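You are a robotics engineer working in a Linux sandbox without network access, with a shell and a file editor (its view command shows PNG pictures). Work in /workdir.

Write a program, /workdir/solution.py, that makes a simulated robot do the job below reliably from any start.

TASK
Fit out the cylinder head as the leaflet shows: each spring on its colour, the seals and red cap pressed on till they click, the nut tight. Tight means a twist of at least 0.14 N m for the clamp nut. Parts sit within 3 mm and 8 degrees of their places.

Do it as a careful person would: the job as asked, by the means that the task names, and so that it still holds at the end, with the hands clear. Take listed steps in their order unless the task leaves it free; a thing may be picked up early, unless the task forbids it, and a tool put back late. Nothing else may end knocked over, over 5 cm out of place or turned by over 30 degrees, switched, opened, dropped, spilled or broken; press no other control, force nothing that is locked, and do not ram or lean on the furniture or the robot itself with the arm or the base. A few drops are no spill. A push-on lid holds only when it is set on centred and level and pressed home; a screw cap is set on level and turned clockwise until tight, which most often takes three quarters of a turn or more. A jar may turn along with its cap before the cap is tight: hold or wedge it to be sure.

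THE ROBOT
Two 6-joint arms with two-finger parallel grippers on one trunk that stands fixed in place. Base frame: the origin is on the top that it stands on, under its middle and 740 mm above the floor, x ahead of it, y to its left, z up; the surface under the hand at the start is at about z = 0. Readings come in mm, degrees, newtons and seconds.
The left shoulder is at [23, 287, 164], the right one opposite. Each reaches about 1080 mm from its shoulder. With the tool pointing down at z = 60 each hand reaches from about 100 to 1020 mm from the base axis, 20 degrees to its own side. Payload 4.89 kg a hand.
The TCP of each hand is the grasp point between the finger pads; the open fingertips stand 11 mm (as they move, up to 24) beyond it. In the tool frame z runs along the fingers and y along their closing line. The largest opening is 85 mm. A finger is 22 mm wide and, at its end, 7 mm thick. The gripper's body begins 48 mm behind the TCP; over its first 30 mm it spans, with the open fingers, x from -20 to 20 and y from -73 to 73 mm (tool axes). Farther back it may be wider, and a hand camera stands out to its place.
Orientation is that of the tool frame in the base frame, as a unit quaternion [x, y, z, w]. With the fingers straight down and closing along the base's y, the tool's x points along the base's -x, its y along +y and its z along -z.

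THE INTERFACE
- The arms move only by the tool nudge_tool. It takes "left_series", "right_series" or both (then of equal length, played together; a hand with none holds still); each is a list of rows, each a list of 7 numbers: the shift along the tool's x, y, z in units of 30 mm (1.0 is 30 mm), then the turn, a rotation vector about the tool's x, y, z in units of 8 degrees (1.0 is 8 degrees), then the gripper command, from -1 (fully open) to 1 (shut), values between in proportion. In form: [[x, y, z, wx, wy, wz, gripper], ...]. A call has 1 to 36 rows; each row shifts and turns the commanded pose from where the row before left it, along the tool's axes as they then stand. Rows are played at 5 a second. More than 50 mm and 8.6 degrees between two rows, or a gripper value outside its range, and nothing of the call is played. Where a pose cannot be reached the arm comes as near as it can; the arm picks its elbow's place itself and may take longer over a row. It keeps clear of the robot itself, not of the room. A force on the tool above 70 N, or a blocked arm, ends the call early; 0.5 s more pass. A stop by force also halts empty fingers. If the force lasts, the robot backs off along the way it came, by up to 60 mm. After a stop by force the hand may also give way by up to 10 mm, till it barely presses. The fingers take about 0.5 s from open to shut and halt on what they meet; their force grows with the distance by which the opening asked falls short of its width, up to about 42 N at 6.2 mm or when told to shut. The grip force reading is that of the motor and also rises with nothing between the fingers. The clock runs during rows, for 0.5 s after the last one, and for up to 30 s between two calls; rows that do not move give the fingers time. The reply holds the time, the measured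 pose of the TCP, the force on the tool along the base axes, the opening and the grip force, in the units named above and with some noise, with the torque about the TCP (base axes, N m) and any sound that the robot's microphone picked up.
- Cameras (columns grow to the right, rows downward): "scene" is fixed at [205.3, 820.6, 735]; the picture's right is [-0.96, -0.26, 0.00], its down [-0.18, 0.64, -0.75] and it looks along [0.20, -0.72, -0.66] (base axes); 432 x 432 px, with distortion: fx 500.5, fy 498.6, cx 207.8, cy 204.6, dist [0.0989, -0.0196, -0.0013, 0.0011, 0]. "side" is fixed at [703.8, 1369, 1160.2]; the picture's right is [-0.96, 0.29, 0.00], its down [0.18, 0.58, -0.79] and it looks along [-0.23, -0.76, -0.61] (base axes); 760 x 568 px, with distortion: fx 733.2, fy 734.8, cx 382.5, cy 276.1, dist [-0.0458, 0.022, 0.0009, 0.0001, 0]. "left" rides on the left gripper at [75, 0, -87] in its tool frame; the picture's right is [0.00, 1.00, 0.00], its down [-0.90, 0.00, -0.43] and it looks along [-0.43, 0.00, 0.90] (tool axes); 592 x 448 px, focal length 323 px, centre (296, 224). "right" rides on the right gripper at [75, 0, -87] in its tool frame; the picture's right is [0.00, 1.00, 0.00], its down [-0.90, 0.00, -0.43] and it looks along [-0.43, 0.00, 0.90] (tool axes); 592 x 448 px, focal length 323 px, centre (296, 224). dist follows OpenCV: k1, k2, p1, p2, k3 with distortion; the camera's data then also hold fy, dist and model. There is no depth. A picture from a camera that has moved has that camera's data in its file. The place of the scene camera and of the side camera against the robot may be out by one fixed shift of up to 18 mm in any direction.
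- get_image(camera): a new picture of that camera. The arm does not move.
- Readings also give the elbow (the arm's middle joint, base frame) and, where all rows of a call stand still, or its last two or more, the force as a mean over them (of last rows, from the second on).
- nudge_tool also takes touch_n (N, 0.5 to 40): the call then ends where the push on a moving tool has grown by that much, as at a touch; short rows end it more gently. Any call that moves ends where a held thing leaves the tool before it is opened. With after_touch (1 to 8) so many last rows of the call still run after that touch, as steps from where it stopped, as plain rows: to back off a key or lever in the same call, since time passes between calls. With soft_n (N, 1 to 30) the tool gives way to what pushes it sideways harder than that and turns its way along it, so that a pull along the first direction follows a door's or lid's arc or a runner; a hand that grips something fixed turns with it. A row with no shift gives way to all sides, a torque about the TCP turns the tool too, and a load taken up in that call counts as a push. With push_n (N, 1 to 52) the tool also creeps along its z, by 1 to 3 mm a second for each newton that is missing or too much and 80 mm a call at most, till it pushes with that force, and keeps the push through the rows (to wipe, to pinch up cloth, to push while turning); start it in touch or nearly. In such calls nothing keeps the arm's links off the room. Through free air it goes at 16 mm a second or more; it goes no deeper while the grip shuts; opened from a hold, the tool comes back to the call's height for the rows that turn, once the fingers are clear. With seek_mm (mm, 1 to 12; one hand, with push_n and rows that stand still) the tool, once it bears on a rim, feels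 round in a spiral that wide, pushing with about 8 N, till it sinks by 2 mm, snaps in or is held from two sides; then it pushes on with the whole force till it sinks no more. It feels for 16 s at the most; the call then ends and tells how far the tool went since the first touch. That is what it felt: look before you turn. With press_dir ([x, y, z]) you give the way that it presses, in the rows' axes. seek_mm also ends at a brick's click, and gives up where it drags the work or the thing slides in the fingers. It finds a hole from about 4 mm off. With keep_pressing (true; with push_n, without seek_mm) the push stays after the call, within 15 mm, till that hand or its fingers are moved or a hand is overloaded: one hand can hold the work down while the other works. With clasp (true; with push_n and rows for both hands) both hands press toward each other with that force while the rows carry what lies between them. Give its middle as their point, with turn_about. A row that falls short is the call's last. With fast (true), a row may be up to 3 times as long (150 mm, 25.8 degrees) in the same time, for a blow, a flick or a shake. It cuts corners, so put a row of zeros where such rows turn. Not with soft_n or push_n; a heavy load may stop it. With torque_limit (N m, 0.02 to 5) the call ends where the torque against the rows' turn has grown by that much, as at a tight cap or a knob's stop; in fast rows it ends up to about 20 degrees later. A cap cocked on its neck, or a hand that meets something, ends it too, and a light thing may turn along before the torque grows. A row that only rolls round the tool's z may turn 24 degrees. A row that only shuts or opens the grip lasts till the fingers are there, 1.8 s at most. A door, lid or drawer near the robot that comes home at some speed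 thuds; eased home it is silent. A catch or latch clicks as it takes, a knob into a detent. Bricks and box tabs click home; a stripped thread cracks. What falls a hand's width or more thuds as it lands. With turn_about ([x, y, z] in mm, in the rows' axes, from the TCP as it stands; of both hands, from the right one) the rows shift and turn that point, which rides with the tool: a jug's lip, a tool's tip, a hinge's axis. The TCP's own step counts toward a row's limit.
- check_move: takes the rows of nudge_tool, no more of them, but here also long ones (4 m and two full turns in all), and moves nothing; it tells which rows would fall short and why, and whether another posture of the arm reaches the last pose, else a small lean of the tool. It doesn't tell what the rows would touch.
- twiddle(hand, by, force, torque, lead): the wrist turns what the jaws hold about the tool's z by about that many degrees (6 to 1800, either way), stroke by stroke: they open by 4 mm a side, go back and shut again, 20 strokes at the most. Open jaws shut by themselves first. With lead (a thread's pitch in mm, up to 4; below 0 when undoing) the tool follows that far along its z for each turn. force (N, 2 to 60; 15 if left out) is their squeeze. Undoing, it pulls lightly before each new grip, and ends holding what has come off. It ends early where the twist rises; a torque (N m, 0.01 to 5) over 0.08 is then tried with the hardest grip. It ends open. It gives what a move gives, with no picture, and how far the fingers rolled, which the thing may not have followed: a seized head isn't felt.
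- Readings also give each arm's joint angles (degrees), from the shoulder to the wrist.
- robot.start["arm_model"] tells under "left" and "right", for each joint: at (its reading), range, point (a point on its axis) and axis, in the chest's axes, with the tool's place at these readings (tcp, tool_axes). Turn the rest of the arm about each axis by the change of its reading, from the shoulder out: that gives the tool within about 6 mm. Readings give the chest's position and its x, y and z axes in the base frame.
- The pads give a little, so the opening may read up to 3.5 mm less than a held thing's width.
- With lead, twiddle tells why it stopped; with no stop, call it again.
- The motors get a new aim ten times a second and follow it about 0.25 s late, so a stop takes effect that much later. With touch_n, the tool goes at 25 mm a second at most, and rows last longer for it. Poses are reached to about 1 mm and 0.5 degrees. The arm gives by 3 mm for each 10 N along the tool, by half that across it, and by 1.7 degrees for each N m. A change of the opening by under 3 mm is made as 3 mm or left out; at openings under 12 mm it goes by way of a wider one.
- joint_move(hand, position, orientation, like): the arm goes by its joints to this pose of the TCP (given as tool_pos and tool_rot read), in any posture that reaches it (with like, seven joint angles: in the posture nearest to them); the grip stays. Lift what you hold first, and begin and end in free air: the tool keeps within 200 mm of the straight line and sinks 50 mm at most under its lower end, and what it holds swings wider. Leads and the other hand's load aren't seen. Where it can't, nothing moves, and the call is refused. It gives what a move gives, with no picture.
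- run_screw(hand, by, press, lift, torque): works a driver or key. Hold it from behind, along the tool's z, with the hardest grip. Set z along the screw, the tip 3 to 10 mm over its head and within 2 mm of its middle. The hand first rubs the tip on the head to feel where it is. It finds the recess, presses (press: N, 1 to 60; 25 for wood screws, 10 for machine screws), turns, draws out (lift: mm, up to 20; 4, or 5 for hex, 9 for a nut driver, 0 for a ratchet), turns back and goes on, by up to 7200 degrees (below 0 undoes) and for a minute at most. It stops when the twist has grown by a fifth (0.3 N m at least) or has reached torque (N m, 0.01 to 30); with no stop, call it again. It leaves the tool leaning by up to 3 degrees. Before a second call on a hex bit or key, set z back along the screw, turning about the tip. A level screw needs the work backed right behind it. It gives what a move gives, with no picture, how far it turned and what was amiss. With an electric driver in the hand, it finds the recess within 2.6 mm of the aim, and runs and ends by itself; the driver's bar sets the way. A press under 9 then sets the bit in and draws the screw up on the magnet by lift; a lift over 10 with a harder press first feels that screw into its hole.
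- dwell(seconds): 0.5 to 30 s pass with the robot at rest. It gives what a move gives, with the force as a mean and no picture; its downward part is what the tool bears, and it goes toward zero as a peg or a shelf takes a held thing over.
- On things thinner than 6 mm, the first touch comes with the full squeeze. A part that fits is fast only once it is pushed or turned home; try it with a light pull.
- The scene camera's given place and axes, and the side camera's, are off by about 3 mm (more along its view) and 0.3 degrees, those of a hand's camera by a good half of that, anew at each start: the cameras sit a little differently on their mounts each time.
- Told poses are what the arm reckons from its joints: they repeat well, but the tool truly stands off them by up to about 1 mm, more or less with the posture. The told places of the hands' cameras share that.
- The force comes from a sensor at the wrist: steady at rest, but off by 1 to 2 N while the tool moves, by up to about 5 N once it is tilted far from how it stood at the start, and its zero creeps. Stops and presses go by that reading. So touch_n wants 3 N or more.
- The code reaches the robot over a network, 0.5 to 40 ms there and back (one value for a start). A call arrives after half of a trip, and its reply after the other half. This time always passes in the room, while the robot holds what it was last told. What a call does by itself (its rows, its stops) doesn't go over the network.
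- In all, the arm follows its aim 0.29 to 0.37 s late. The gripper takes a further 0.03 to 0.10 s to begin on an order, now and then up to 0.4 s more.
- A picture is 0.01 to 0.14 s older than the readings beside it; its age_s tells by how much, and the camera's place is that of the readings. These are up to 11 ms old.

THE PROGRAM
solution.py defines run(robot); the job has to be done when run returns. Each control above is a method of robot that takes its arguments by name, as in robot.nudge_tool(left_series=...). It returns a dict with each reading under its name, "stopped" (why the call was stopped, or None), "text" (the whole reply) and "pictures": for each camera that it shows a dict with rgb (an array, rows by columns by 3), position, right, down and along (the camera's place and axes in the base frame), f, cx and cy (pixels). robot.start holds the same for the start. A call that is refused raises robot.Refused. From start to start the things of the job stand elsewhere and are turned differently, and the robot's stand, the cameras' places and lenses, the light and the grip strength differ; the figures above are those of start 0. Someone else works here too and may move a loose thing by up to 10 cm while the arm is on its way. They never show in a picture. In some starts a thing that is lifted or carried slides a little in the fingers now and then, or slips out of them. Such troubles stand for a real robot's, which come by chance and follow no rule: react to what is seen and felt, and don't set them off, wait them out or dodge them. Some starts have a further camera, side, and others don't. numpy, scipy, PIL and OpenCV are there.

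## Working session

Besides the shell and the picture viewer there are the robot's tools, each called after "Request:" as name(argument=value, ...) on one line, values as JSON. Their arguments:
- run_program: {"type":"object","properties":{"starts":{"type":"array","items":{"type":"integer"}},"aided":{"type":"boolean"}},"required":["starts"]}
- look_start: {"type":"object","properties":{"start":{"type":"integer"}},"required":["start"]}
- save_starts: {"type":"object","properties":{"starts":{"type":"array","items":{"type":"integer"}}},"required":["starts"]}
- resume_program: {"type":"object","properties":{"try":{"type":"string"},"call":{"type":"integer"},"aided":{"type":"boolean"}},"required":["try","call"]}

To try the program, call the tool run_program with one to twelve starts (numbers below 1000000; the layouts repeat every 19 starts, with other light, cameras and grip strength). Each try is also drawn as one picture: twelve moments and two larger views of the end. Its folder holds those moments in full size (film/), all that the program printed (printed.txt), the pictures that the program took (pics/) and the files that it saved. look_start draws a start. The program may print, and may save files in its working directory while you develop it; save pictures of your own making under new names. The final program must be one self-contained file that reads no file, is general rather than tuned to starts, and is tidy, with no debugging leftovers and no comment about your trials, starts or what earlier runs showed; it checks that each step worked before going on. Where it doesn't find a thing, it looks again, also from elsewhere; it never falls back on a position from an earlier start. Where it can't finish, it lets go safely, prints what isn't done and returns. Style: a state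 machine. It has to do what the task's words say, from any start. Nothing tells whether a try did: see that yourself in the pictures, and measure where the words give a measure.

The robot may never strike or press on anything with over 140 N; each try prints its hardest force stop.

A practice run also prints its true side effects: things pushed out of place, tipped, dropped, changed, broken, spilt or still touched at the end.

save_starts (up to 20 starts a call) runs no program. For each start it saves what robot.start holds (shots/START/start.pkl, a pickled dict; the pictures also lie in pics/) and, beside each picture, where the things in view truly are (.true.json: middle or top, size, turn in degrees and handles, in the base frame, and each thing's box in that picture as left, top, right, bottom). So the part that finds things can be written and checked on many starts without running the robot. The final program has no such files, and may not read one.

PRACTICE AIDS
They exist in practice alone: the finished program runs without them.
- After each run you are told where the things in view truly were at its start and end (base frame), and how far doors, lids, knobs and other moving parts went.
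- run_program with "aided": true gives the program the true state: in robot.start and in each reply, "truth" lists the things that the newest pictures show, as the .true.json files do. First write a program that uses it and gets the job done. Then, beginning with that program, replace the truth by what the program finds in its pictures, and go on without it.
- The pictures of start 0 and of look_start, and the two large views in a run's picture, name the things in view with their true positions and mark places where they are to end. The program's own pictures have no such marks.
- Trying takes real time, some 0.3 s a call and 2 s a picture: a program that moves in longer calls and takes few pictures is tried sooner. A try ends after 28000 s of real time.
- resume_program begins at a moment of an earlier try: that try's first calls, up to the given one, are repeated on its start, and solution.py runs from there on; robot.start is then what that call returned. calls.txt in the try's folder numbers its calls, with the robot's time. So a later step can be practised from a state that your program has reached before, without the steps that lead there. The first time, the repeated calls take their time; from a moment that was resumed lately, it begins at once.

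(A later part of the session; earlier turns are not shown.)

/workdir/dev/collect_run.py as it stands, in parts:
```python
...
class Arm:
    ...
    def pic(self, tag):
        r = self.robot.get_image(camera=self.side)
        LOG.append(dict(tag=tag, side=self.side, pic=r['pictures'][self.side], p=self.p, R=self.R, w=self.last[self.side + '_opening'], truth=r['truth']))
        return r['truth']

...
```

Request:
run_program(starts=[1,2,3,4,5,6,7,8,9,10], aided=true)

```text
start 1: the program ran to its end; ended at 182 s after 114 calls; force stops 0; side effects: none; picture: runs/014_start1/film.png
truly, at the start (base frame, mm): inlet spring middle [68.0, -87.0, 22.0], turned -49.0 degrees; valve retainer middle [186.0, -25.0, 6.0], turned 9.0 degrees; inlet spring middle [284.0, 328.0, 22.0], turned -132.0 degrees; valve retainer middle [316.0, 461.0, 6.0], turned -84.0 degrees; exhaust spring middle [243.0, 107.0, 22.0], turned -65.0 degrees; valve retainer middle [451.0, 320.0, 6.0], turned -35.0 degrees; exhaust spring middle [101.0, 177.0, 22.0], turned -11.0 degrees; valve retainer middle [292.0, 177.0, 6.0], turned -38.0 degrees; pencil injector middle [400.0, -240.0, 76.0], turned -90.0 degrees; injector clamp middle [528.0, -160.0, 5.0], turned -82.0 degrees; stem seal middle [463.0, -411.0, 8.0], turned 151.0 degrees; stem seal middle [409.0, -473.0, 8.0], turned 40.0 degrees; stem seal middle [290.0, -167.0, 8.0], turned -177.0 degrees; stem seal middle [293.0, -278.0, 8.0], turned 146.0 degrees; clamp nut middle [245.0, -434.0, 7.0], turned 45.0 degrees; injector cap middle [248.0, -391.0, 9.0], turned -176.0 degrees
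truly, at the end (base frame, mm): inlet spring middle [68.0, -87.0, 22.0], turned -49.0 degrees; valve retainer middle [186.0, -25.0, 6.0], turned 9.0 degrees; inlet spring middle [284.0, 328.0, 22.0], turned -132.0 degrees; valve retainer middle [316.0, 461.0, 6.0], turned -84.0 degrees; exhaust spring middle [243.0, 107.0, 22.0], turned -65.0 degrees; valve retainer middle [451.0, 320.0, 6.0], turned -35.0 degrees; exhaust spring middle [101.0, 177.0, 22.0], turned -11.0 degrees; valve retainer middle [292.0, 177.0, 6.0], turned -38.0 degrees; pencil injector middle [400.0, -240.0, 76.0], turned -90.0 degrees; injector clamp middle [528.0, -160.0, 5.0], turned -82.0 degrees; stem seal middle [463.0, -411.0, 8.0], turned 151.0 degrees; stem seal middle [409.0, -473.0, 8.0], turned 40.0 degrees; stem seal middle [290.0, -167.0, 8.0], turned -177.0 degrees; stem seal middle [293.0, -278.0, 8.0], turned 146.0 degrees; clamp nut middle [245.0, -434.0, 7.0], turned 45.0 degrees; injector cap middle [248.0, -391.0, 9.0], turned -176.0 degrees
16 [320. -50.]
short left [320.         -50.         320.         -46.60239209   0.        ] [317.3 -49.2 322.1] None

start 2: the program ran to its end; ended at 184 s after 114 calls; force stops 0; side effects: none; picture: runs/014_start2/film.png
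truly, at the start (base frame, mm): inlet spring middle [253.0, 203.0, 22.0], turned 101.0 degrees; valve retainer middle [345.0, 182.0, 6.0], turned -170.0 degrees; inlet spring middle [160.0, 8.0, 22.0], turned -176.0 degrees; valve retainer middle [281.0, 397.0, 6.0], turned -115.0 degrees; exhaust spring middle [324.0, 116.0, 22.0], turned 10.0 degrees; valve retainer middle [144.0, 76.0, 6.0], turned 137.0 degrees; exhaust spring middle [345.0, 274.0, 22.0], turned -31.0 degrees; valve retainer middle [139.0, 220.0, 6.0], turned -77.0 degrees; pencil injector middle [400.0, -240.0, 76.0], turned -90.0 degrees; injector clamp middle [440.0, -453.0, 5.0], turned -178.0 degrees; stem seal middle [253.0, -234.0, 8.0], turned 104.0 degrees; stem seal middle [290.0, -175.0, 8.0], turned -140.0 degrees; stem seal middle [567.0, -192.0, 8.0], turned 142.0 degrees; stem seal middle [275.0, -326.0, 8.0], turned -106.0 degrees; clamp nut middle [347.0, -288.0, 7.0], turned -88.0 degrees; injector cap middle [110.0, -168.0, 9.0], turned -158.0 degrees
truly, at the end (base frame, mm): inlet spring middle [253.0, 203.0, 22.0], turned 101.0 degrees; valve retainer middle [345.0, 182.0, 6.0], turned -170.0 degrees; inlet spring middle [160.0, 8.0, 22.0], turned -176.0 degrees; valve retainer middle [281.0, 397.0, 6.0], turned -115.0 degrees; exhaust spring middle [324.0, 116.0, 22.0], turned 10.0 degrees; valve retainer middle [144.0, 76.0, 6.0], turned 137.0 degrees; exhaust spring middle [345.0, 274.0, 22.0], turned -31.0 degrees; valve retainer middle [139.0, 220.0, 6.0], turned -77.0 degrees; pencil injector middle [400.0, -240.0, 76.0], turned -90.0 degrees; injector clamp middle [440.0, -453.0, 5.0], turned -178.0 degrees; stem seal middle [253.0, -234.0, 8.0], turned 104.0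 degrees; stem seal middle [290.0, -175.0, 8.0], turned -140.0 degrees; stem seal middle [567.0, -192.0, 8.0], turned 142.0 degrees; stem seal middle [275.0, -326.0, 8.0], turned -106.0 degrees; clamp nut middle [347.0, -288.0, 7.0], turned -88.0 degrees; injector cap middle [110.0, -168.0, 9.0], turned -158.0 degrees
16 [320. -50.]

start 3: the program ran to its end; ended at 178 s after 114 calls; force stops 0; side effects: none; picture: runs/014_start3/film.png
truly, at the start (base frame, mm): inlet spring middle [423.0, 134.0, 22.0], turned 144.0 degrees; valve retainer middle [558.0, -94.0, 6.0], turned 141.0 degrees; inlet spring middle [178.0, 1.0, 22.0], turned 134.0 degrees; valve retainer middle [417.0, 389.0, 6.0], turned -69.0 degrees; exhaust spring middle [532.0, 284.0, 22.0], turned 168.0 degrees; valve retainer middle [236.0, 362.0, 6.0], turned -87.0 degrees; exhaust spring middle [192.0, 193.0, 22.0], turned -177.0 degrees; valve retainer middle [490.0, 187.0, 6.0], turned 22.0 degrees; pencil injector middle [450.0, -190.0, 76.0], turned -90.0 degrees; injector clamp middle [234.0, -372.0, 5.0], turned 51.0 degrees; stem seal middle [237.0, -110.0, 8.0], turned -96.0 degrees; stem seal middle [279.0, -143.0, 8.0], turned 97.0 degrees; stem seal middle [548.0, 29.0, 8.0], turned -2.0 degrees; stem seal middle [482.0, -58.0, 8.0], turned -163.0 degrees; clamp nut middle [402.0, -270.0, 7.0], turned -4.0 degrees; injector cap middle [501.0, -102.0, 9.0], turned -1.0 degrees
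truly, at the end (base frame, mm): inlet spring middle [423.0, 134.0, 22.0], turned 144.0 degrees; valve retainer middle [558.0, -94.0, 6.0], turned 141.0 degrees; inlet spring middle [178.0, 1.0, 22.0], turned 134.0 degrees; valve retainer middle [417.0, 389.0, 6.0], turned -69.0 degrees; exhaust spring middle [532.0, 284.0, 22.0], turned 168.0 degrees; valve retainer middle [236.0, 362.0, 6.0], turned -87.0 degrees; exhaust spring middle [192.0, 193.0, 22.0], turned -177.0 degrees; valve retainer middle [490.0, 187.0, 6.0], turned 22.0 degrees; pencil injector middle [450.0, -190.0, 76.0], turned -90.0 degrees; injector clamp middle [234.0, -372.0, 5.0], turned 51.0 degrees; stem seal middle [237.0, -110.0, 8.0], turned -96.0 degrees; stem seal middle [279.0, -143.0, 8.0], turned 97.0 degrees; stem seal middle [548.0, 29.0, 8.0], turned -2.0 degrees; stem seal middle [482.0, -58.0, 8.0], turned -163.0 degrees; clamp nut middle [402.0, -270.0, 7.0], turned -4.0 degrees; injector cap middle [501.0, -102.0, 9.0], turned -1.0 degrees
16 [370.   0.]

start 4: the program ran to its end; ended at 177 s after 114 calls; force stops 0; side effects: none; picture: runs/014_start4/film.png
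truly, at the start (base frame, mm): inlet spring middle [281.0, 176.0, 22.0], turned 134.0 degrees; valve retainer middle [505.0, -51.0, 6.0], turned 48.0 degrees; inlet spring middle [497.0, 169.0, 22.0], turned 140.0 degrees; valve retainer middle [467.0, 30.0, 6.0], turned 169.0 degrees; exhaust spring middle [358.0, 286.0, 22.0], turned -71.0 degrees; valve retainer middle [394.0, 128.0, 6.0], turned -152.0 degrees; exhaust spring middle [529.0, 345.0, 22.0], turned 77.0 degrees; valve retainer middle [285.0, 241.0, 6.0], turned 52.0 degrees; pencil injector middle [450.0, -290.0, 76.0], turned -90.0 degrees; injector clamp middle [162.0, -57.0, 5.0], turned -73.0 degrees; stem seal middle [402.0, -232.0, 8.0], turned -105.0 degrees; stem seal middle [328.0, -398.0, 8.0], turned -135.0 degrees; stem seal middle [190.0, -261.0, 8.0], turned 96.0 degrees; stem seal middle [563.0, -311.0, 8.0], turned 20.0 degrees; clamp nut middle [507.0, -262.0, 7.0], turned 165.0 degrees; injector cap middle [137.0, -186.0, 9.0], turned 56.0 degrees
truly, at the end (base frame, mm): inlet spring middle [281.0, 176.0, 22.0], turned 134.0 degrees; valve retainer middle [505.0, -51.0, 6.0], turned 48.0 degrees; inlet spring middle [497.0, 169.0, 22.0], turned 140.0 degrees; valve retainer middle [467.0, 30.0, 6.0], turned 169.0 degrees; exhaust spring middle [358.0, 286.0, 22.0], turned -71.0 degrees; valve retainer middle [394.0, 128.0, 6.0], turned -152.0 degrees; exhaust spring middle [529.0, 345.0, 22.0], turned 77.0 degrees; valve retainer middle [285.0, 241.0, 6.0], turned 52.0 degrees; pencil injector middle [450.0, -290.0, 76.0], turned -90.0 degrees; injector clamp middle [162.0, -57.0, 5.0], turned -73.0 degrees; stem seal middle [402.0, -232.0, 8.0], turned -105.0 degrees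; stem seal middle [328.0, -398.0, 8.0], turned -135.0 degrees; stem seal middle [190.0, -261.0, 8.0], turned 96.0 degrees; stem seal middle [563.0, -311.0, 8.0], turned 20.0 degrees; clamp nut middle [507.0, -262.0, 7.0], turned 165.0 degrees; injector cap middle [137.0, -186.0, 9.0], turned 56.0 degrees
16 [ 370. -100.]

start 5: the program ran to its end; ended at 181 s after 114 calls; force stops 0; side effects: none; picture: runs/014_start5/film.png
truly, at the start (base frame, mm): inlet spring middle [308.0, 405.0, 22.0], turned -31.0 degrees; valve retainer middle [182.0, 343.0, 6.0], turned -66.0 degrees; inlet spring middle [330.0, 106.0, 22.0], turned 74.0 degrees; valve retainer middle [451.0, -47.0, 6.0], turned 115.0 degrees; exhaust spring middle [289.0, 267.0, 22.0], turned 91.0 degrees; valve retainer middle [464.0, 41.0, 6.0], turned 66.0 degrees; exhaust spring middle [456.0, 191.0, 22.0], turned 64.0 degrees; valve retainer middle [435.0, 363.0, 6.0], turned -123.0 degrees; pencil injector middle [400.0, -240.0, 76.0], turned -90.0 degrees; injector clamp middle [173.0, 36.0, 5.0], turned 173.0 degrees; stem seal middle [219.0, 76.0, 8.0], turned 119.0 degrees; stem seal middle [171.0, -219.0, 8.0], turned -149.0 degrees; stem seal middle [110.0, -287.0, 8.0], turned -69.0 degrees; stem seal middle [191.0, -375.0, 8.0], turned 116.0 degrees; clamp nut middle [294.0, -318.0, 7.0], turned -100.0 degrees; injector cap middle [253.0, -292.0, 9.0], turned 18.0 degrees
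truly, at the end (base frame, mm): inlet spring middle [308.0, 405.0, 22.0], turned -31.0 degrees; valve retainer middle [182.0, 343.0, 6.0], turned -66.0 degrees; inlet spring middle [330.0, 106.0, 22.0], turned 74.0 degrees; valve retainer middle [451.0, -47.0, 6.0], turned 115.0 degrees; exhaust spring middle [289.0, 267.0, 22.0], turned 91.0 degrees; valve retainer middle [464.0, 41.0, 6.0], turned 66.0 degrees; exhaust spring middle [456.0, 191.0, 22.0], turned 64.0 degrees; valve retainer middle [435.0, 363.0, 6.0], turned -123.0 degrees; pencil injector middle [400.0, -240.0, 76.0], turned -90.0 degrees; injector clamp middle [173.0, 36.0, 5.0], turned 173.0 degrees; stem seal middle [219.0, 76.0, 8.0], turned 119.0 degrees; stem seal middle [171.0, -219.0, 8.0], turned -149.0 degrees; stem seal middle [110.0, -287.0, 8.0], turned -69.0 degrees; stem seal middle [191.0, -375.0, 8.0], turned 116.0 degrees; clamp nut middle [294.0, -318.0, 7.0], turned -100.0 degrees; injector cap middle [253.0, -292.0, 9.0], turned 18.0 degrees
16 [320. -50.]

start 6: the program ran to its end; ended at 177 s after 114 calls; force stops 0; side effects: none; picture: runs/014_start6/film.png
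truly, at the start (base frame, mm): inlet spring middle [522.0, 37.0, 22.0], turned 14.0 degrees; valve retainer middle [311.0, 228.0, 6.0], turned 178.0 degrees; inlet spring middle [352.0, 63.0, 22.0], turned -118.0 degrees; valve retainer middle [484.0, 126.0, 6.0], turned -116.0 degrees; exhaust spring middle [486.0, 226.0, 22.0], turned -68.0 degrees; valve retainer middle [403.0, 154.0, 6.0], turned 27.0 degrees; exhaust spring middle [417.0, 39.0, 22.0], turned -78.0 degrees; valve retainer middle [244.0, 177.0, 6.0], turned 141.0 degrees; pencil injector middle [450.0, -290.0, 76.0], turned -90.0 degrees; injector clamp middle [272.0, -311.0, 5.0], turned 68.0 degrees; stem seal middle [256.0, -427.0, 8.0], turned 134.0 degrees; stem seal middle [311.0, -244.0, 8.0], turned -147.0 degrees; stem seal middle [517.0, -18.0, 8.0], turned -42.0 degrees; stem seal middle [376.0, -347.0, 8.0], turned -47.0 degrees; clamp nut middle [476.0, -231.0, 7.0], turned 104.0 degrees; injector cap middle [408.0, -265.0, 9.0], turned 34.0 degrees
truly, at the end (base frame, mm): inlet spring middle [522.0, 37.0, 22.0], turned 14.0 degrees; valve retainer middle [311.0, 228.0, 6.0], turned 178.0 degrees; inlet spring middle [352.0, 63.0, 22.0], turned -118.0 degrees; valve retainer middle [484.0, 126.0, 6.0], turned -116.0 degrees; exhaust spring middle [486.0, 226.0, 22.0], turned -68.0 degrees; valve retainer middle [403.0, 154.0, 6.0], turned 27.0 degrees; exhaust spring middle [417.0, 39.0, 22.0], turned -78.0 degrees; valve retainer middle [244.0, 177.0, 6.0], turned 141.0 degrees; pencil injector middle [450.0, -290.0, 76.0], turned -90.0 degrees; injector clamp middle [272.0, -311.0, 5.0], turned 68.0 degrees; stem seal middle [256.0, -427.0, 8.0], turned 134.0 degrees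; stem seal middle [311.0, -244.0, 8.0], turned -147.0 degrees; stem seal middle [517.0, -18.0, 8.0], turned -42.0 degrees; stem seal middle [376.0, -347.0, 8.0], turned -47.0 degrees; clamp nut middle [476.0, -231.0, 7.0], turned 104.0 degrees; injector cap middle [408.0, -265.0, 9.0], turned 34.0 degrees
16 [ 370. -100.]
short left [ 370.         -100.          320.          -46.41056754    0.        ] [372.  -99.  317.2] None

start 7: the program ran to its end; ended at 176 s after 114 calls; force stops 0; side effects: none; picture: runs/014_start7/film.png
truly, at the start (base frame, mm): inlet spring middle [244.0, 302.0, 22.0], turned 40.0 degrees; valve retainer middle [264.0, -144.0, 6.0], turned -27.0 degrees; inlet spring middle [346.0, 371.0, 22.0], turned 118.0 degrees; valve retainer middle [347.0, 437.0, 6.0], turned -48.0 degrees; exhaust spring middle [373.0, 145.0, 22.0], turned -111.0 degrees; valve retainer middle [371.0, 288.0, 6.0], turned 100.0 degrees; exhaust spring middle [301.0, 197.0, 22.0], turned -146.0 degrees; valve retainer middle [499.0, 230.0, 6.0], turned -141.0 degrees; pencil injector middle [450.0, -190.0, 76.0], turned -90.0 degrees; injector clamp middle [573.0, -130.0, 5.0], turned -165.0 degrees; stem seal middle [277.0, -245.0, 8.0], turned 76.0 degrees; stem seal middle [155.0, -370.0, 8.0], turned -57.0 degrees; stem seal middle [487.0, -369.0, 8.0], turned -113.0 degrees; stem seal middle [357.0, -199.0, 8.0], turned -55.0 degrees; clamp nut middle [337.0, -270.0, 7.0], turned -3.0 degrees; injector cap middle [400.0, -132.0, 9.0], turned 36.0 degrees
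truly, at the end (base frame, mm): inlet spring middle [244.0, 302.0, 22.0], turned 40.0 degrees; valve retainer middle [264.0, -144.0, 6.0], turned -27.0 degrees; inlet spring middle [346.0, 371.0, 22.0], turned 118.0 degrees; valve retainer middle [347.0, 437.0, 6.0], turned -48.0 degrees; exhaust spring middle [373.0, 145.0, 22.0], turned -111.0 degrees; valve retainer middle [371.0, 288.0, 6.0], turned 100.0 degrees; exhaust spring middle [301.0, 197.0, 22.0], turned -146.0 degrees; valve retainer middle [499.0, 230.0, 6.0], turned -141.0 degrees; pencil injector middle [450.0, -190.0, 76.0], turned -90.0 degrees; injector clamp middle [573.0, -130.0, 5.0], turned -165.0 degrees; stem seal middle [277.0, -245.0, 8.0], turned 76.0 degrees; stem seal middle [155.0, -370.0, 8.0], turned -57.0 degrees; stem seal middle [487.0, -369.0, 8.0], turned -113.0 degrees; stem seal middle [357.0, -199.0, 8.0], turned -55.0 degrees; clamp nut middle [337.0, -270.0, 7.0], turned -3.0 degrees; injector cap middle [400.0, -132.0, 9.0], turned 36.0 degrees
16 [370.   0.]

start 8: the program ran to its end; ended at 184 s after 114 calls; force stops 0; side effects: none; picture: runs/014_start8/film.png
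truly, at the start (base frame, mm): inlet spring middle [305.0, 416.0, 22.0], turned 169.0 degrees; valve retainer middle [185.0, -121.0, 6.0], turned 41.0 degrees; inlet spring middle [167.0, 222.0, 22.0], turned 70.0 degrees; valve retainer middle [462.0, 370.0, 6.0], turned 142.0 degrees; exhaust spring middle [403.0, 191.0, 22.0], turned -169.0 degrees; valve retainer middle [320.0, 177.0, 6.0], turned -165.0 degrees; exhaust spring middle [279.0, 270.0, 22.0], turned 175.0 degrees; valve retainer middle [387.0, 247.0, 6.0], turned 163.0 degrees; pencil injector middle [450.0, -140.0, 76.0], turned -90.0 degrees; injector clamp middle [546.0, -152.0, 5.0], turned -102.0 degrees; stem seal middle [442.0, -208.0, 8.0], turned -176.0 degrees; stem seal middle [315.0, -113.0, 8.0], turned 120.0 degrees; stem seal middle [358.0, -302.0, 8.0], turned 103.0 degrees; stem seal middle [227.0, -304.0, 8.0], turned -13.0 degrees; clamp nut middle [261.0, -173.0, 7.0], turned 90.0 degrees; injector cap middle [448.0, -375.0, 9.0], turned -175.0 degrees
truly, at the end (base frame, mm): inlet spring middle [305.0, 416.0, 22.0], turned 169.0 degrees; valve retainer middle [185.0, -121.0, 6.0], turned 41.0 degrees; inlet spring middle [167.0, 222.0, 22.0], turned 70.0 degrees; valve retainer middle [462.0, 370.0, 6.0], turned 142.0 degrees; exhaust spring middle [403.0, 191.0, 22.0], turned -169.0 degrees; valve retainer middle [320.0, 177.0, 6.0], turned -165.0 degrees; exhaust spring middle [279.0, 270.0, 22.0], turned 175.0 degrees; valve retainer middle [387.0, 247.0, 6.0], turned 163.0 degrees; pencil injector middle [450.0, -140.0, 76.0], turned -90.0 degrees; injector clamp middle [546.0, -152.0, 5.0], turned -102.0 degrees; stem seal middle [442.0, -208.0, 8.0], turned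 -176.0 degrees; stem seal middle [315.0, -113.0, 8.0], turned 120.0 degrees; stem seal middle [358.0, -302.0, 8.0], turned 103.0 degrees; stem seal middle [227.0, -304.0, 8.0], turned -13.0 degrees; clamp nut middle [261.0, -173.0, 7.0], turned 90.0 degrees; injector cap middle [448.0, -375.0, 9.0], turned -175.0 degrees
16 [370.  50.]

start 9: the program ran to its end; ended at 178 s after 114 calls; force stops 0; side effects: none; picture: runs/014_start9/film.png
truly, at the start (base frame, mm): inlet spring middle [488.0, -231.0, 22.0], turned -22.0 degrees; valve retainer middle [533.0, 254.0, 6.0], turned 125.0 degrees; inlet spring middle [280.0, 65.0, 22.0], turned -7.0 degrees; valve retainer middle [514.0, -161.0, 6.0], turned -105.0 degrees; exhaust spring middle [238.0, 192.0, 22.0], turned 21.0 degrees; valve retainer middle [328.0, 136.0, 6.0], turned 30.0 degrees; exhaust spring middle [210.0, 308.0, 22.0], turned -115.0 degrees; valve retainer middle [467.0, 170.0, 6.0], turned 114.0 degrees; pencil injector middle [450.0, -290.0, 76.0], turned -90.0 degrees; injector clamp middle [519.0, -2.0, 5.0], turned -22.0 degrees; stem seal middle [297.0, -439.0, 8.0], turned 36.0 degrees; stem seal middle [509.0, -308.0, 8.0], turned -86.0 degrees; stem seal middle [194.0, -175.0, 8.0], turned -180.0 degrees; stem seal middle [545.0, -330.0, 8.0], turned -80.0 degrees; clamp nut middle [480.0, -390.0, 7.0], turned -141.0 degrees; injector cap middle [223.0, -83.0, 9.0], turned 51.0 degrees
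truly, at the end (base frame, mm): inlet spring middle [488.0, -231.0, 22.0], turned -22.0 degrees; valve retainer middle [533.0, 254.0, 6.0], turned 125.0 degrees; inlet spring middle [280.0, 65.0, 22.0], turned -7.0 degrees; valve retainer middle [514.0, -161.0, 6.0], turned -105.0 degrees; exhaust spring middle [238.0, 192.0, 22.0], turned 21.0 degrees; valve retainer middle [328.0, 136.0, 6.0], turned 30.0 degrees; exhaust spring middle [210.0, 308.0, 22.0], turned -115.0 degrees; valve retainer middle [467.0, 170.0, 6.0], turned 114.0 degrees; pencil injector middle [450.0, -290.0, 76.0], turned -90.0 degrees; injector clamp middle [519.0, -2.0, 5.0], turned -22.0 degrees; stem seal middle [297.0, -439.0, 8.0], turned 36.0 degrees; stem seal middle [509.0, -308.0, 8.0], turned -86.0 degrees; stem seal middle [194.0, -175.0, 8.0], turned -180.0 degrees; stem seal middle [545.0, -330.0, 8.0], turned -80.0 degrees; clamp nut middle [480.0, -390.0, 7.0], turned -141.0 degrees; injector cap middle [223.0, -83.0, 9.0], turned 51.0 degrees
16 [ 370. -100.]
short left [ 370.         -100.          320.          -46.41056754    0.        ] [369.  -99.2 315. ] None

start 10: the program ran to its end; ended at 177 s after 114 calls; force stops 0; side effects: none; picture: runs/014_start10/film.png
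truly, at the start (base frame, mm): inlet spring middle [333.0, 68.0, 22.0], turned -15.0 degrees; valve retainer middle [394.0, 274.0, 6.0], turned -37.0 degrees; inlet spring middle [469.0, 35.0, 22.0], turned -170.0 degrees; valve retainer middle [342.0, 378.0, 6.0], turned 112.0 degrees; exhaust spring middle [324.0, 187.0, 22.0], turned 177.0 degrees; valve retainer middle [398.0, 31.0, 6.0], turned 66.0 degrees; exhaust spring middle [126.0, -48.0, 22.0], turned -41.0 degrees; valve retainer middle [211.0, 245.0, 6.0], turned 169.0 degrees; pencil injector middle [450.0, -290.0, 76.0], turned -90.0 degrees; injector clamp middle [286.0, -289.0, 5.0], turned 116.0 degrees; stem seal middle [402.0, -232.0, 8.0], turned -129.0 degrees; stem seal middle [391.0, -503.0, 8.0], turned 68.0 degrees; stem seal middle [168.0, -257.0, 8.0], turned 36.0 degrees; stem seal middle [445.0, -451.0, 8.0], turned 151.0 degrees; clamp nut middle [256.0, -160.0, 7.0], turned 43.0 degrees; injector cap middle [520.0, -332.0, 9.0], turned -13.0 degrees
truly, at the end (base frame, mm): inlet spring middle [333.0, 68.0, 22.0], turned -15.0 degrees; valve retainer middle [394.0, 274.0, 6.0], turned -37.0 degrees; inlet spring middle [469.0, 35.0, 22.0], turned -170.0 degrees; valve retainer middle [342.0, 378.0, 6.0], turned 112.0 degrees; exhaust spring middle [324.0, 187.0, 22.0], turned 177.0 degrees; valve retainer middle [398.0, 31.0, 6.0], turned 66.0 degrees; exhaust spring middle [126.0, -48.0, 22.0], turned -41.0 degrees; valve retainer middle [211.0, 245.0, 6.0], turned 169.0 degrees; pencil injector middle [450.0, -290.0, 76.0], turned -90.0 degrees; injector clamp middle [286.0, -289.0, 5.0], turned 116.0 degrees; stem seal middle [402.0, -232.0, 8.0], turned -129.0 degrees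; stem seal middle [391.0, -503.0, 8.0], turned 68.0 degrees; stem seal middle [168.0, -257.0, 8.0], turned 36.0 degrees; stem seal middle [445.0, -451.0, 8.0], turned 151.0 degrees; clamp nut middle [256.0, -160.0, 7.0], turned 43.0 degrees; injector cap middle [520.0, -332.0, 9.0], turned -13.0 degrees
16 [ 370. -100.]
```

```bash
cd /workdir && cat > dev/data.py <<'EOF'
import pickle, glob, numpy as np, cv2
def load(s, run='014'):
    return pickle.load(open(glob.glob(f'/workdir/runs/{run}_start{s}/log.pkl')[0], 'rb'))
def tile(ims, cols):
    h=max(i.shape[0] for i in ims);w=max(i.shape[1] for i in ims)
    ims=[cv2.copyMakeBorder(np.ascontiguousarray(i),0,h-i.shape[0],0,w-i.shape[1],0) for i in ims]
    while len(ims)%cols: ims.append(np.zeros_like(ims[0]))
    return np.vstack([np.hstack(ims[i:i+cols]) for i in range(0,len(ims),cols)])
def save(name, rgb): cv2.imwrite('/workdir/dev/'+name, np.ascontiguousarray(rgb[:,:,::-1]))
EOF
python - <<'EOF'
import sys; sys.path.insert(0,'dev')
from data import *
L=load(5)
save('v.png', tile([e['pic']['rgb'][::-1,::-1] for e in L if e['tag']=='survey']+[L[8]['pic']['rgb'][::-1,::-1]],3))
EOF
```

```text
(no output)
```

View /workdir/dev/v.png

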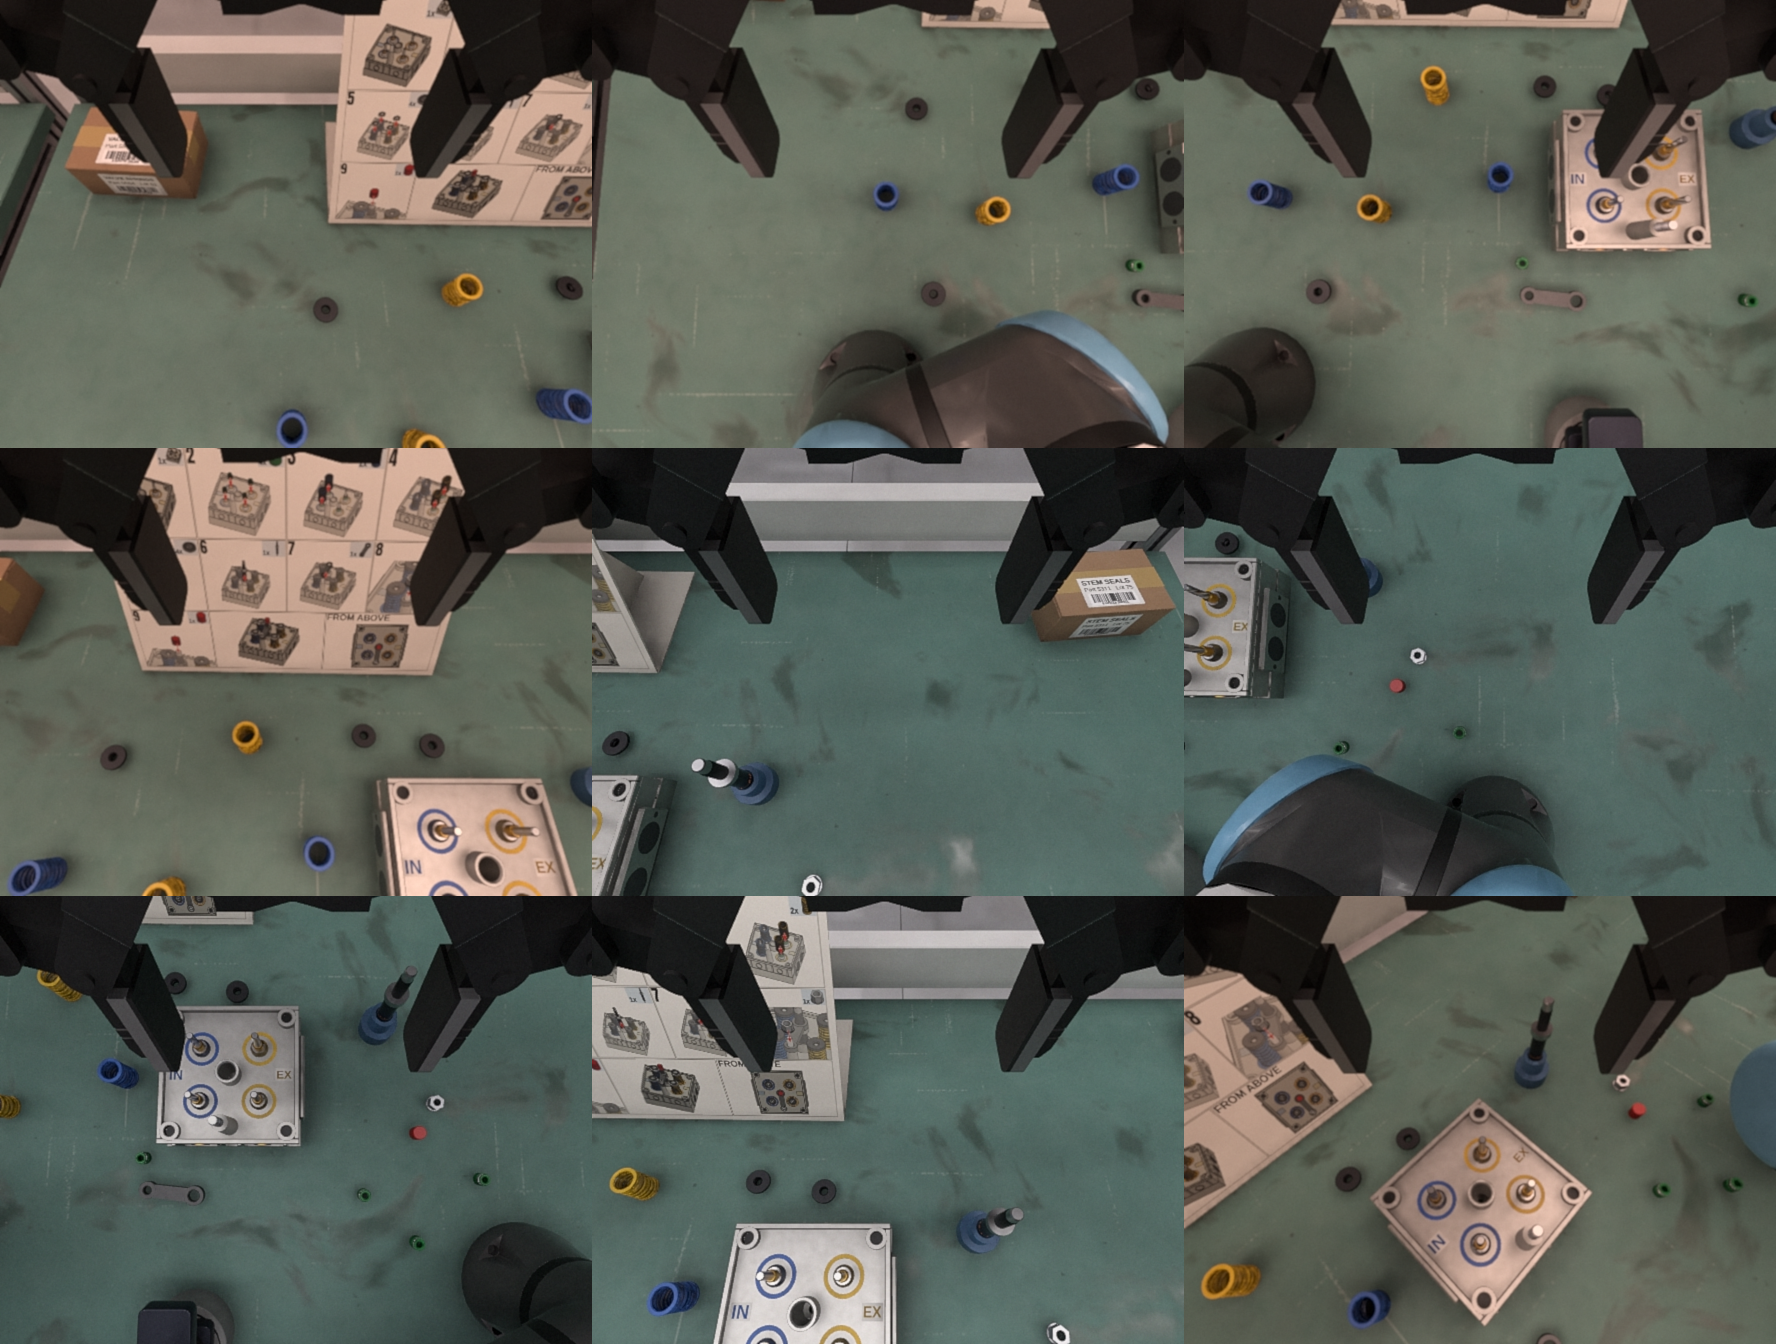

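```bash
cd /workdir && cat >> dev/data.py <<'EOF'
def proj(pic, P):
    R=np.array([pic['right'],pic['down'],pic['along']]).T
    q=(np.asarray(P,float)-pic['position'])@R
    return q[...,:2]/q[...,2:]*pic['f']+[pic['cx'],pic['cy']]-0.5
def target(e):
    ts=[t for t in e['truth'] if t['name']==e['tag']]
    c=e['p']+155*e['R'][:,2]
    return min(ts,key=lambda t:np.hypot(*(np.array(t['centre'][:2])-c[:2]))) if ts else None
EOF
python - <<'EOF'
import sys; sys.path.insert(0,'dev')
from data import *
rows={}
for s in range(1,11):
    seen=set()
    for e in load(s):
        if e['tag'] in('survey','head') or e['tag'] in seen: continue
        seen.add(e['tag']); t=target(e)
        if t is None: print(s,e['tag']); continue
        c=np.array(t['centre'],float); h={'injector clamp':60,'pencil injector':80,'inlet spring':40,'exhaust spring':40}.get(e['tag'],27)
        u,v=np.round(proj(e['pic'],c)).astype(int)
        im=cv2.copyMakeBorder(e['pic']['rgb'],100,100,100,100,0)[v+100-h:v+100+h,u+100-h:u+100+h][::-1,::-1]
        rows.setdefault(e['tag'],[]).append(cv2.resize(im,(180,180),interpolation=cv2.INTER_CUBIC))
save('v.png',tile([i for k in rows for i in rows[k]],10))
EOF
```

```text
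(no output)
```

View /workdir/dev/v.png

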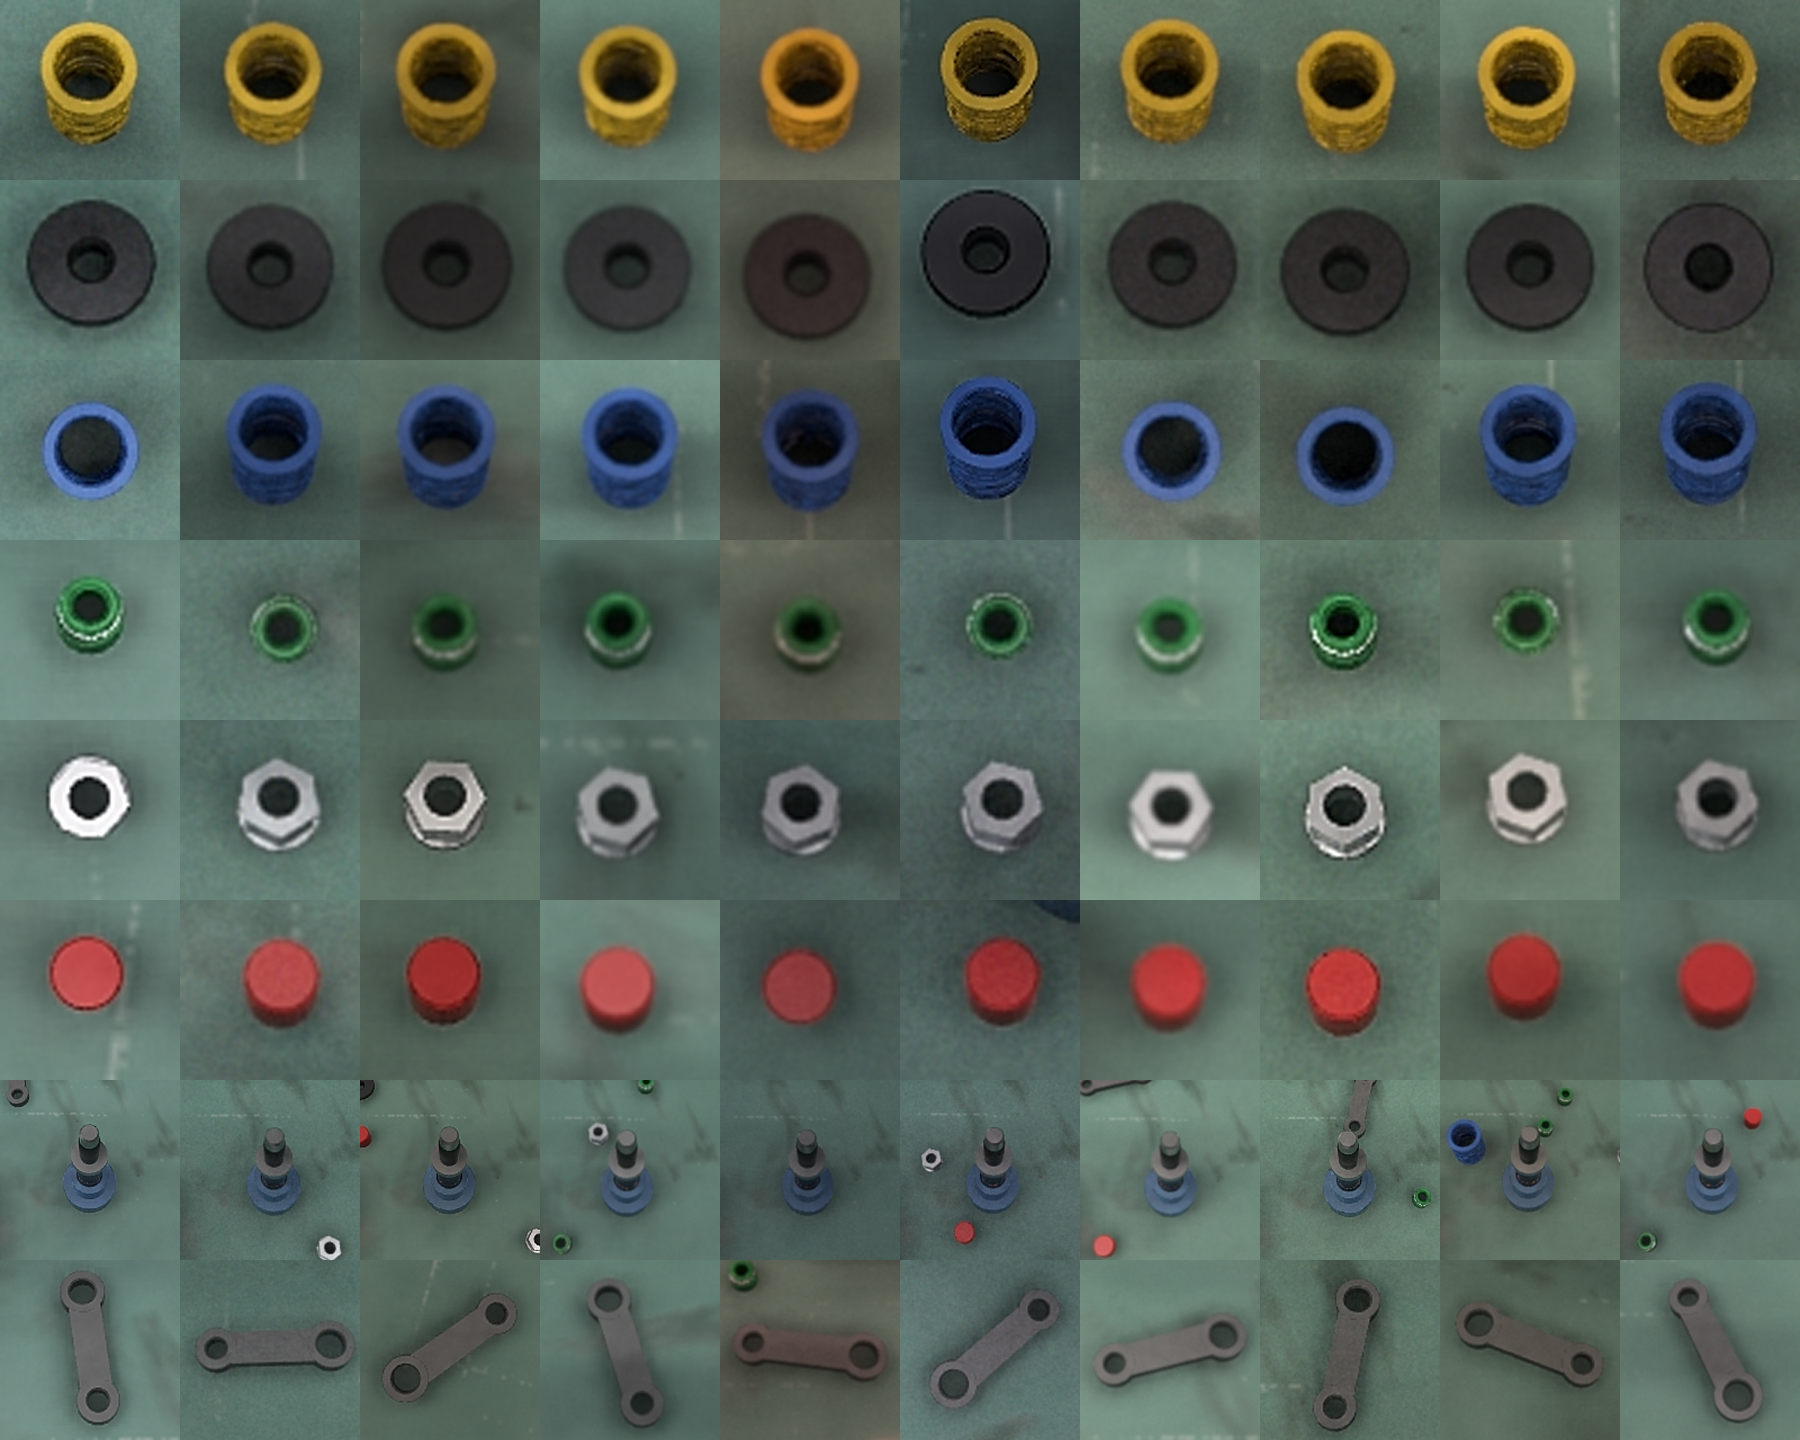

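```bash
cd /workdir && python - <<'EOF'
import sys; sys.path.insert(0,'dev')
from data import *
np.set_printoptions(precision=2,suppress=True,linewidth=200)
from scipy.ndimage import map_coordinates
def feat(rgb):
    l=np.log(rgb.astype(np.float32)+8); return np.dstack([l[...,0]-l[...,1],l[...,2]-l[...,1],l.mean(2)])
top={'exhaust spring':(13.6,44),'inlet spring':(13.6,44),'valve retainer':(11,10.5),'stem seal':(6,15),'clamp nut':(7,13),'injector cap':(4,17),'injector clamp':(4,10),'pencil injector':(20,20)}
st={k:[] for k in top}; mats=[]
for s in range(1,11):
    L=load(s)
    for side in('left','right'):
        E=[e for e in L if e['side']==side]
        mat=np.median(np.vstack([feat(e['pic']['rgb'])[:260:3,::3].reshape(-1,3) for e in E if e['tag']=='survey']),0)
        per=[]
        for e in E:
            f=feat(cv2.GaussianBlur(e['pic']['rgb'],(0,0),0.7))-mat
            m=np.hypot(f[...,0],f[...,1])<0.1; per.append(np.median(f[m][:,2])); mats.append(f[m][::50])
            if e['tag'] in top:
                t=target(e); r,z=top[e['tag']]; a=np.linspace(0,6.28,24)
                P=np.c_[t['centre'][0]+r*np.cos(a),t['centre'][1]+r*np.sin(a),a*0+z]; uv=proj(e['pic'],P)
                st[e['tag']].append([np.median(map_coordinates(f[...,k],uv.T[::-1],order=1)) for k in range(3)])
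        if s<6: print(s,side,mat,np.array(per)[:14])
for k in st: print(k,*np.percentile(st[k],[0,10,50,90,100],axis=0).T)
print(np.percentile(np.vstack(mats),[1,10,50,90,99],axis=0).T)
EOF
```

```text
1 left [-0.23 -0.06  4.88] [ 0.01  0.01 -0.09  0.05 -0.1  -0.   -0.07 -0.05 -0.01 -0.01 -0.09  0.02 -0.01 -0.  ]
1 right [-0.21 -0.06  4.86] [-0.06 -0.01  0.04  0.11 -0.01 -0.07  0.01  0.03 -0.17  0.    0.09  0.04 -0.04  0.04]
2 left [-0.2  -0.08  4.66] [-0.02  0.03 -0.04 -0.   -0.04 -0.08  0.   -0.1   0.03 -0.1  -0.05 -0.06 -0.1   0.06]
2 right [-0.23 -0.07  4.82] [ 0.05  0.06 -0.03 -0.1  -0.12 -0.01  0.06 -0.03 -0.04 -0.04 -0.09 -0.04 -0.14 -0.04]
3 left [-0.17 -0.11  4.64] [ 0.01  0.04 -0.   -0.08 -0.03  0.03 -0.08 -0.05  0.01 -0.1  -0.01 -0.09 -0.11 -0.03]
3 right [-0.19 -0.11  4.66] [-0.04  0.    0.05  0.06 -0.    0.    0.06  0.07 -0.01  0.02  0.02  0.04  0.04  0.03]
4 left [-0.21 -0.08  4.83] [ 0.03  0.08  0.   -0.12  0.01 -0.08 -0.09 -0.08  0.11 -0.05  0.05 -0.06 -0.16  0.05]
4 right [-0.22 -0.08  4.79] [ 0.03 -0.03 -0.03 -0.01  0.02  0.06 -0.12 -0.03 -0.05 -0.04 -0.06 -0.07 -0.04 -0.13]
5 left [-0.05 -0.13  4.7 ] [-0.    0.04  0.01 -0.07 -0.12 -0.07 -0.15 -0.15  0.03 -0.05 -0.1  -0.02 -0.15 -0.13]
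5 right [-0.2  -0.05  4.6 ] [ 0.02  0.   -0.08  0.04  0.01 -0.05 -0.06 -0.   -0.06 -0.02  0.   -0.02 -0.05 -0.07]
exhaust spring [0.38 0.39 0.4  0.41 0.42] [-1.01 -0.94 -0.84 -0.78 -0.75] [-0.13 -0.07  0.01  0.13  0.17]
inlet spring [-0.2  -0.16 -0.12 -0.07 -0.05] [0.44 0.51 0.53 0.57 0.58] [-0.61 -0.33 -0.18 -0.05  0.07]
valve retainer [0.21 0.21 0.22 0.22 0.23] [0.1  0.1  0.11 0.11 0.12] [-0.84 -0.79 -0.72 -0.58 -0.38]
stem seal [-0.44 -0.37 -0.31 -0.23 -0.06] [-0.37 -0.33 -0.29 -0.24 -0.07] [-0.81 -0.55 -0.42 -0.31 -0.19]
clamp nut [0.18 0.18 0.2  0.2  0.21] [0.06 0.07 0.08 0.09 0.09] [0.08 0.11 0.24 0.33 0.39]
injector cap [0.98 1.   1.25 1.3  1.31] [0.07 0.07 0.08 0.08 0.09] [-0.42 -0.4  -0.3  -0.1  -0.01]
injector clamp [0.21 0.22 0.22 0.23 0.23] [0.07 0.07 0.07 0.08 0.08] [-0.29 -0.29 -0.2  -0.13 -0.09]
pencil injector [-0.02 -0.01 -0.01 -0.   -0.  ] [0.26 0.27 0.28 0.29 0.29] [-0.29 -0.27 -0.24 -0.15 -0.12]
[[-0.05 -0.03 -0.01  0.03  0.09]
 [-0.03 -0.02 -0.    0.01  0.03]
 [-1.43 -0.28 -0.03  0.08  0.15]]
```

```bash
cd /workdir && python - <<'EOF'
import sys; sys.path.insert(0,'dev')
from data import *
def feat(rgb):
    l=np.log(rgb.astype(np.float32)+8); return np.dstack([l[...,0]-l[...,1],l[...,2]-l[...,1],l.mean(2)])
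C=np.array([(0,0),(0.21,0.09),(0.4,-0.7),(-0.12,0.5),(0,0.28),(-0.25,-0.22),(1.1,0.08)])
col=np.array([(40,90,70),(200,200,200),(255,220,0),(0,0,255),(100,180,255),(0,255,0),(255,0,0)])
ims=[]
for s,side,i in((5,'left',2),(5,'right',2),(6,'right',1),(8,'right',2),(4,'right',2),(7,'right',3)):
    E=[e for e in load(s) if e['side']==side and e['tag']=='survey']
    mat=np.median(np.vstack([feat(e['pic']['rgb'])[:260:3,::3].reshape(-1,3) for e in E]),0)
    f=feat(cv2.GaussianBlur(E[i]['pic']['rgb'],(0,0),0.8))-mat
    k=np.argmin(((f[...,None,:2]-C)**2).sum(-1),-1)
    im=col[k].astype(float); g=np.clip((f[...,0]*0.21+f[...,1]*0.09)/(0.21**2+0.09**2),0,1.2)
    m=k<2; im[m]=np.stack([g[m]*200]*3,-1); im[m,0]+=np.clip(f[m,2]*100,0,50)
    ims.append(np.clip(im,0,255).astype(np.uint8)[::-1,::-1])
save('v.png',tile(ims,3))
EOF
```

```text
(no output)
```

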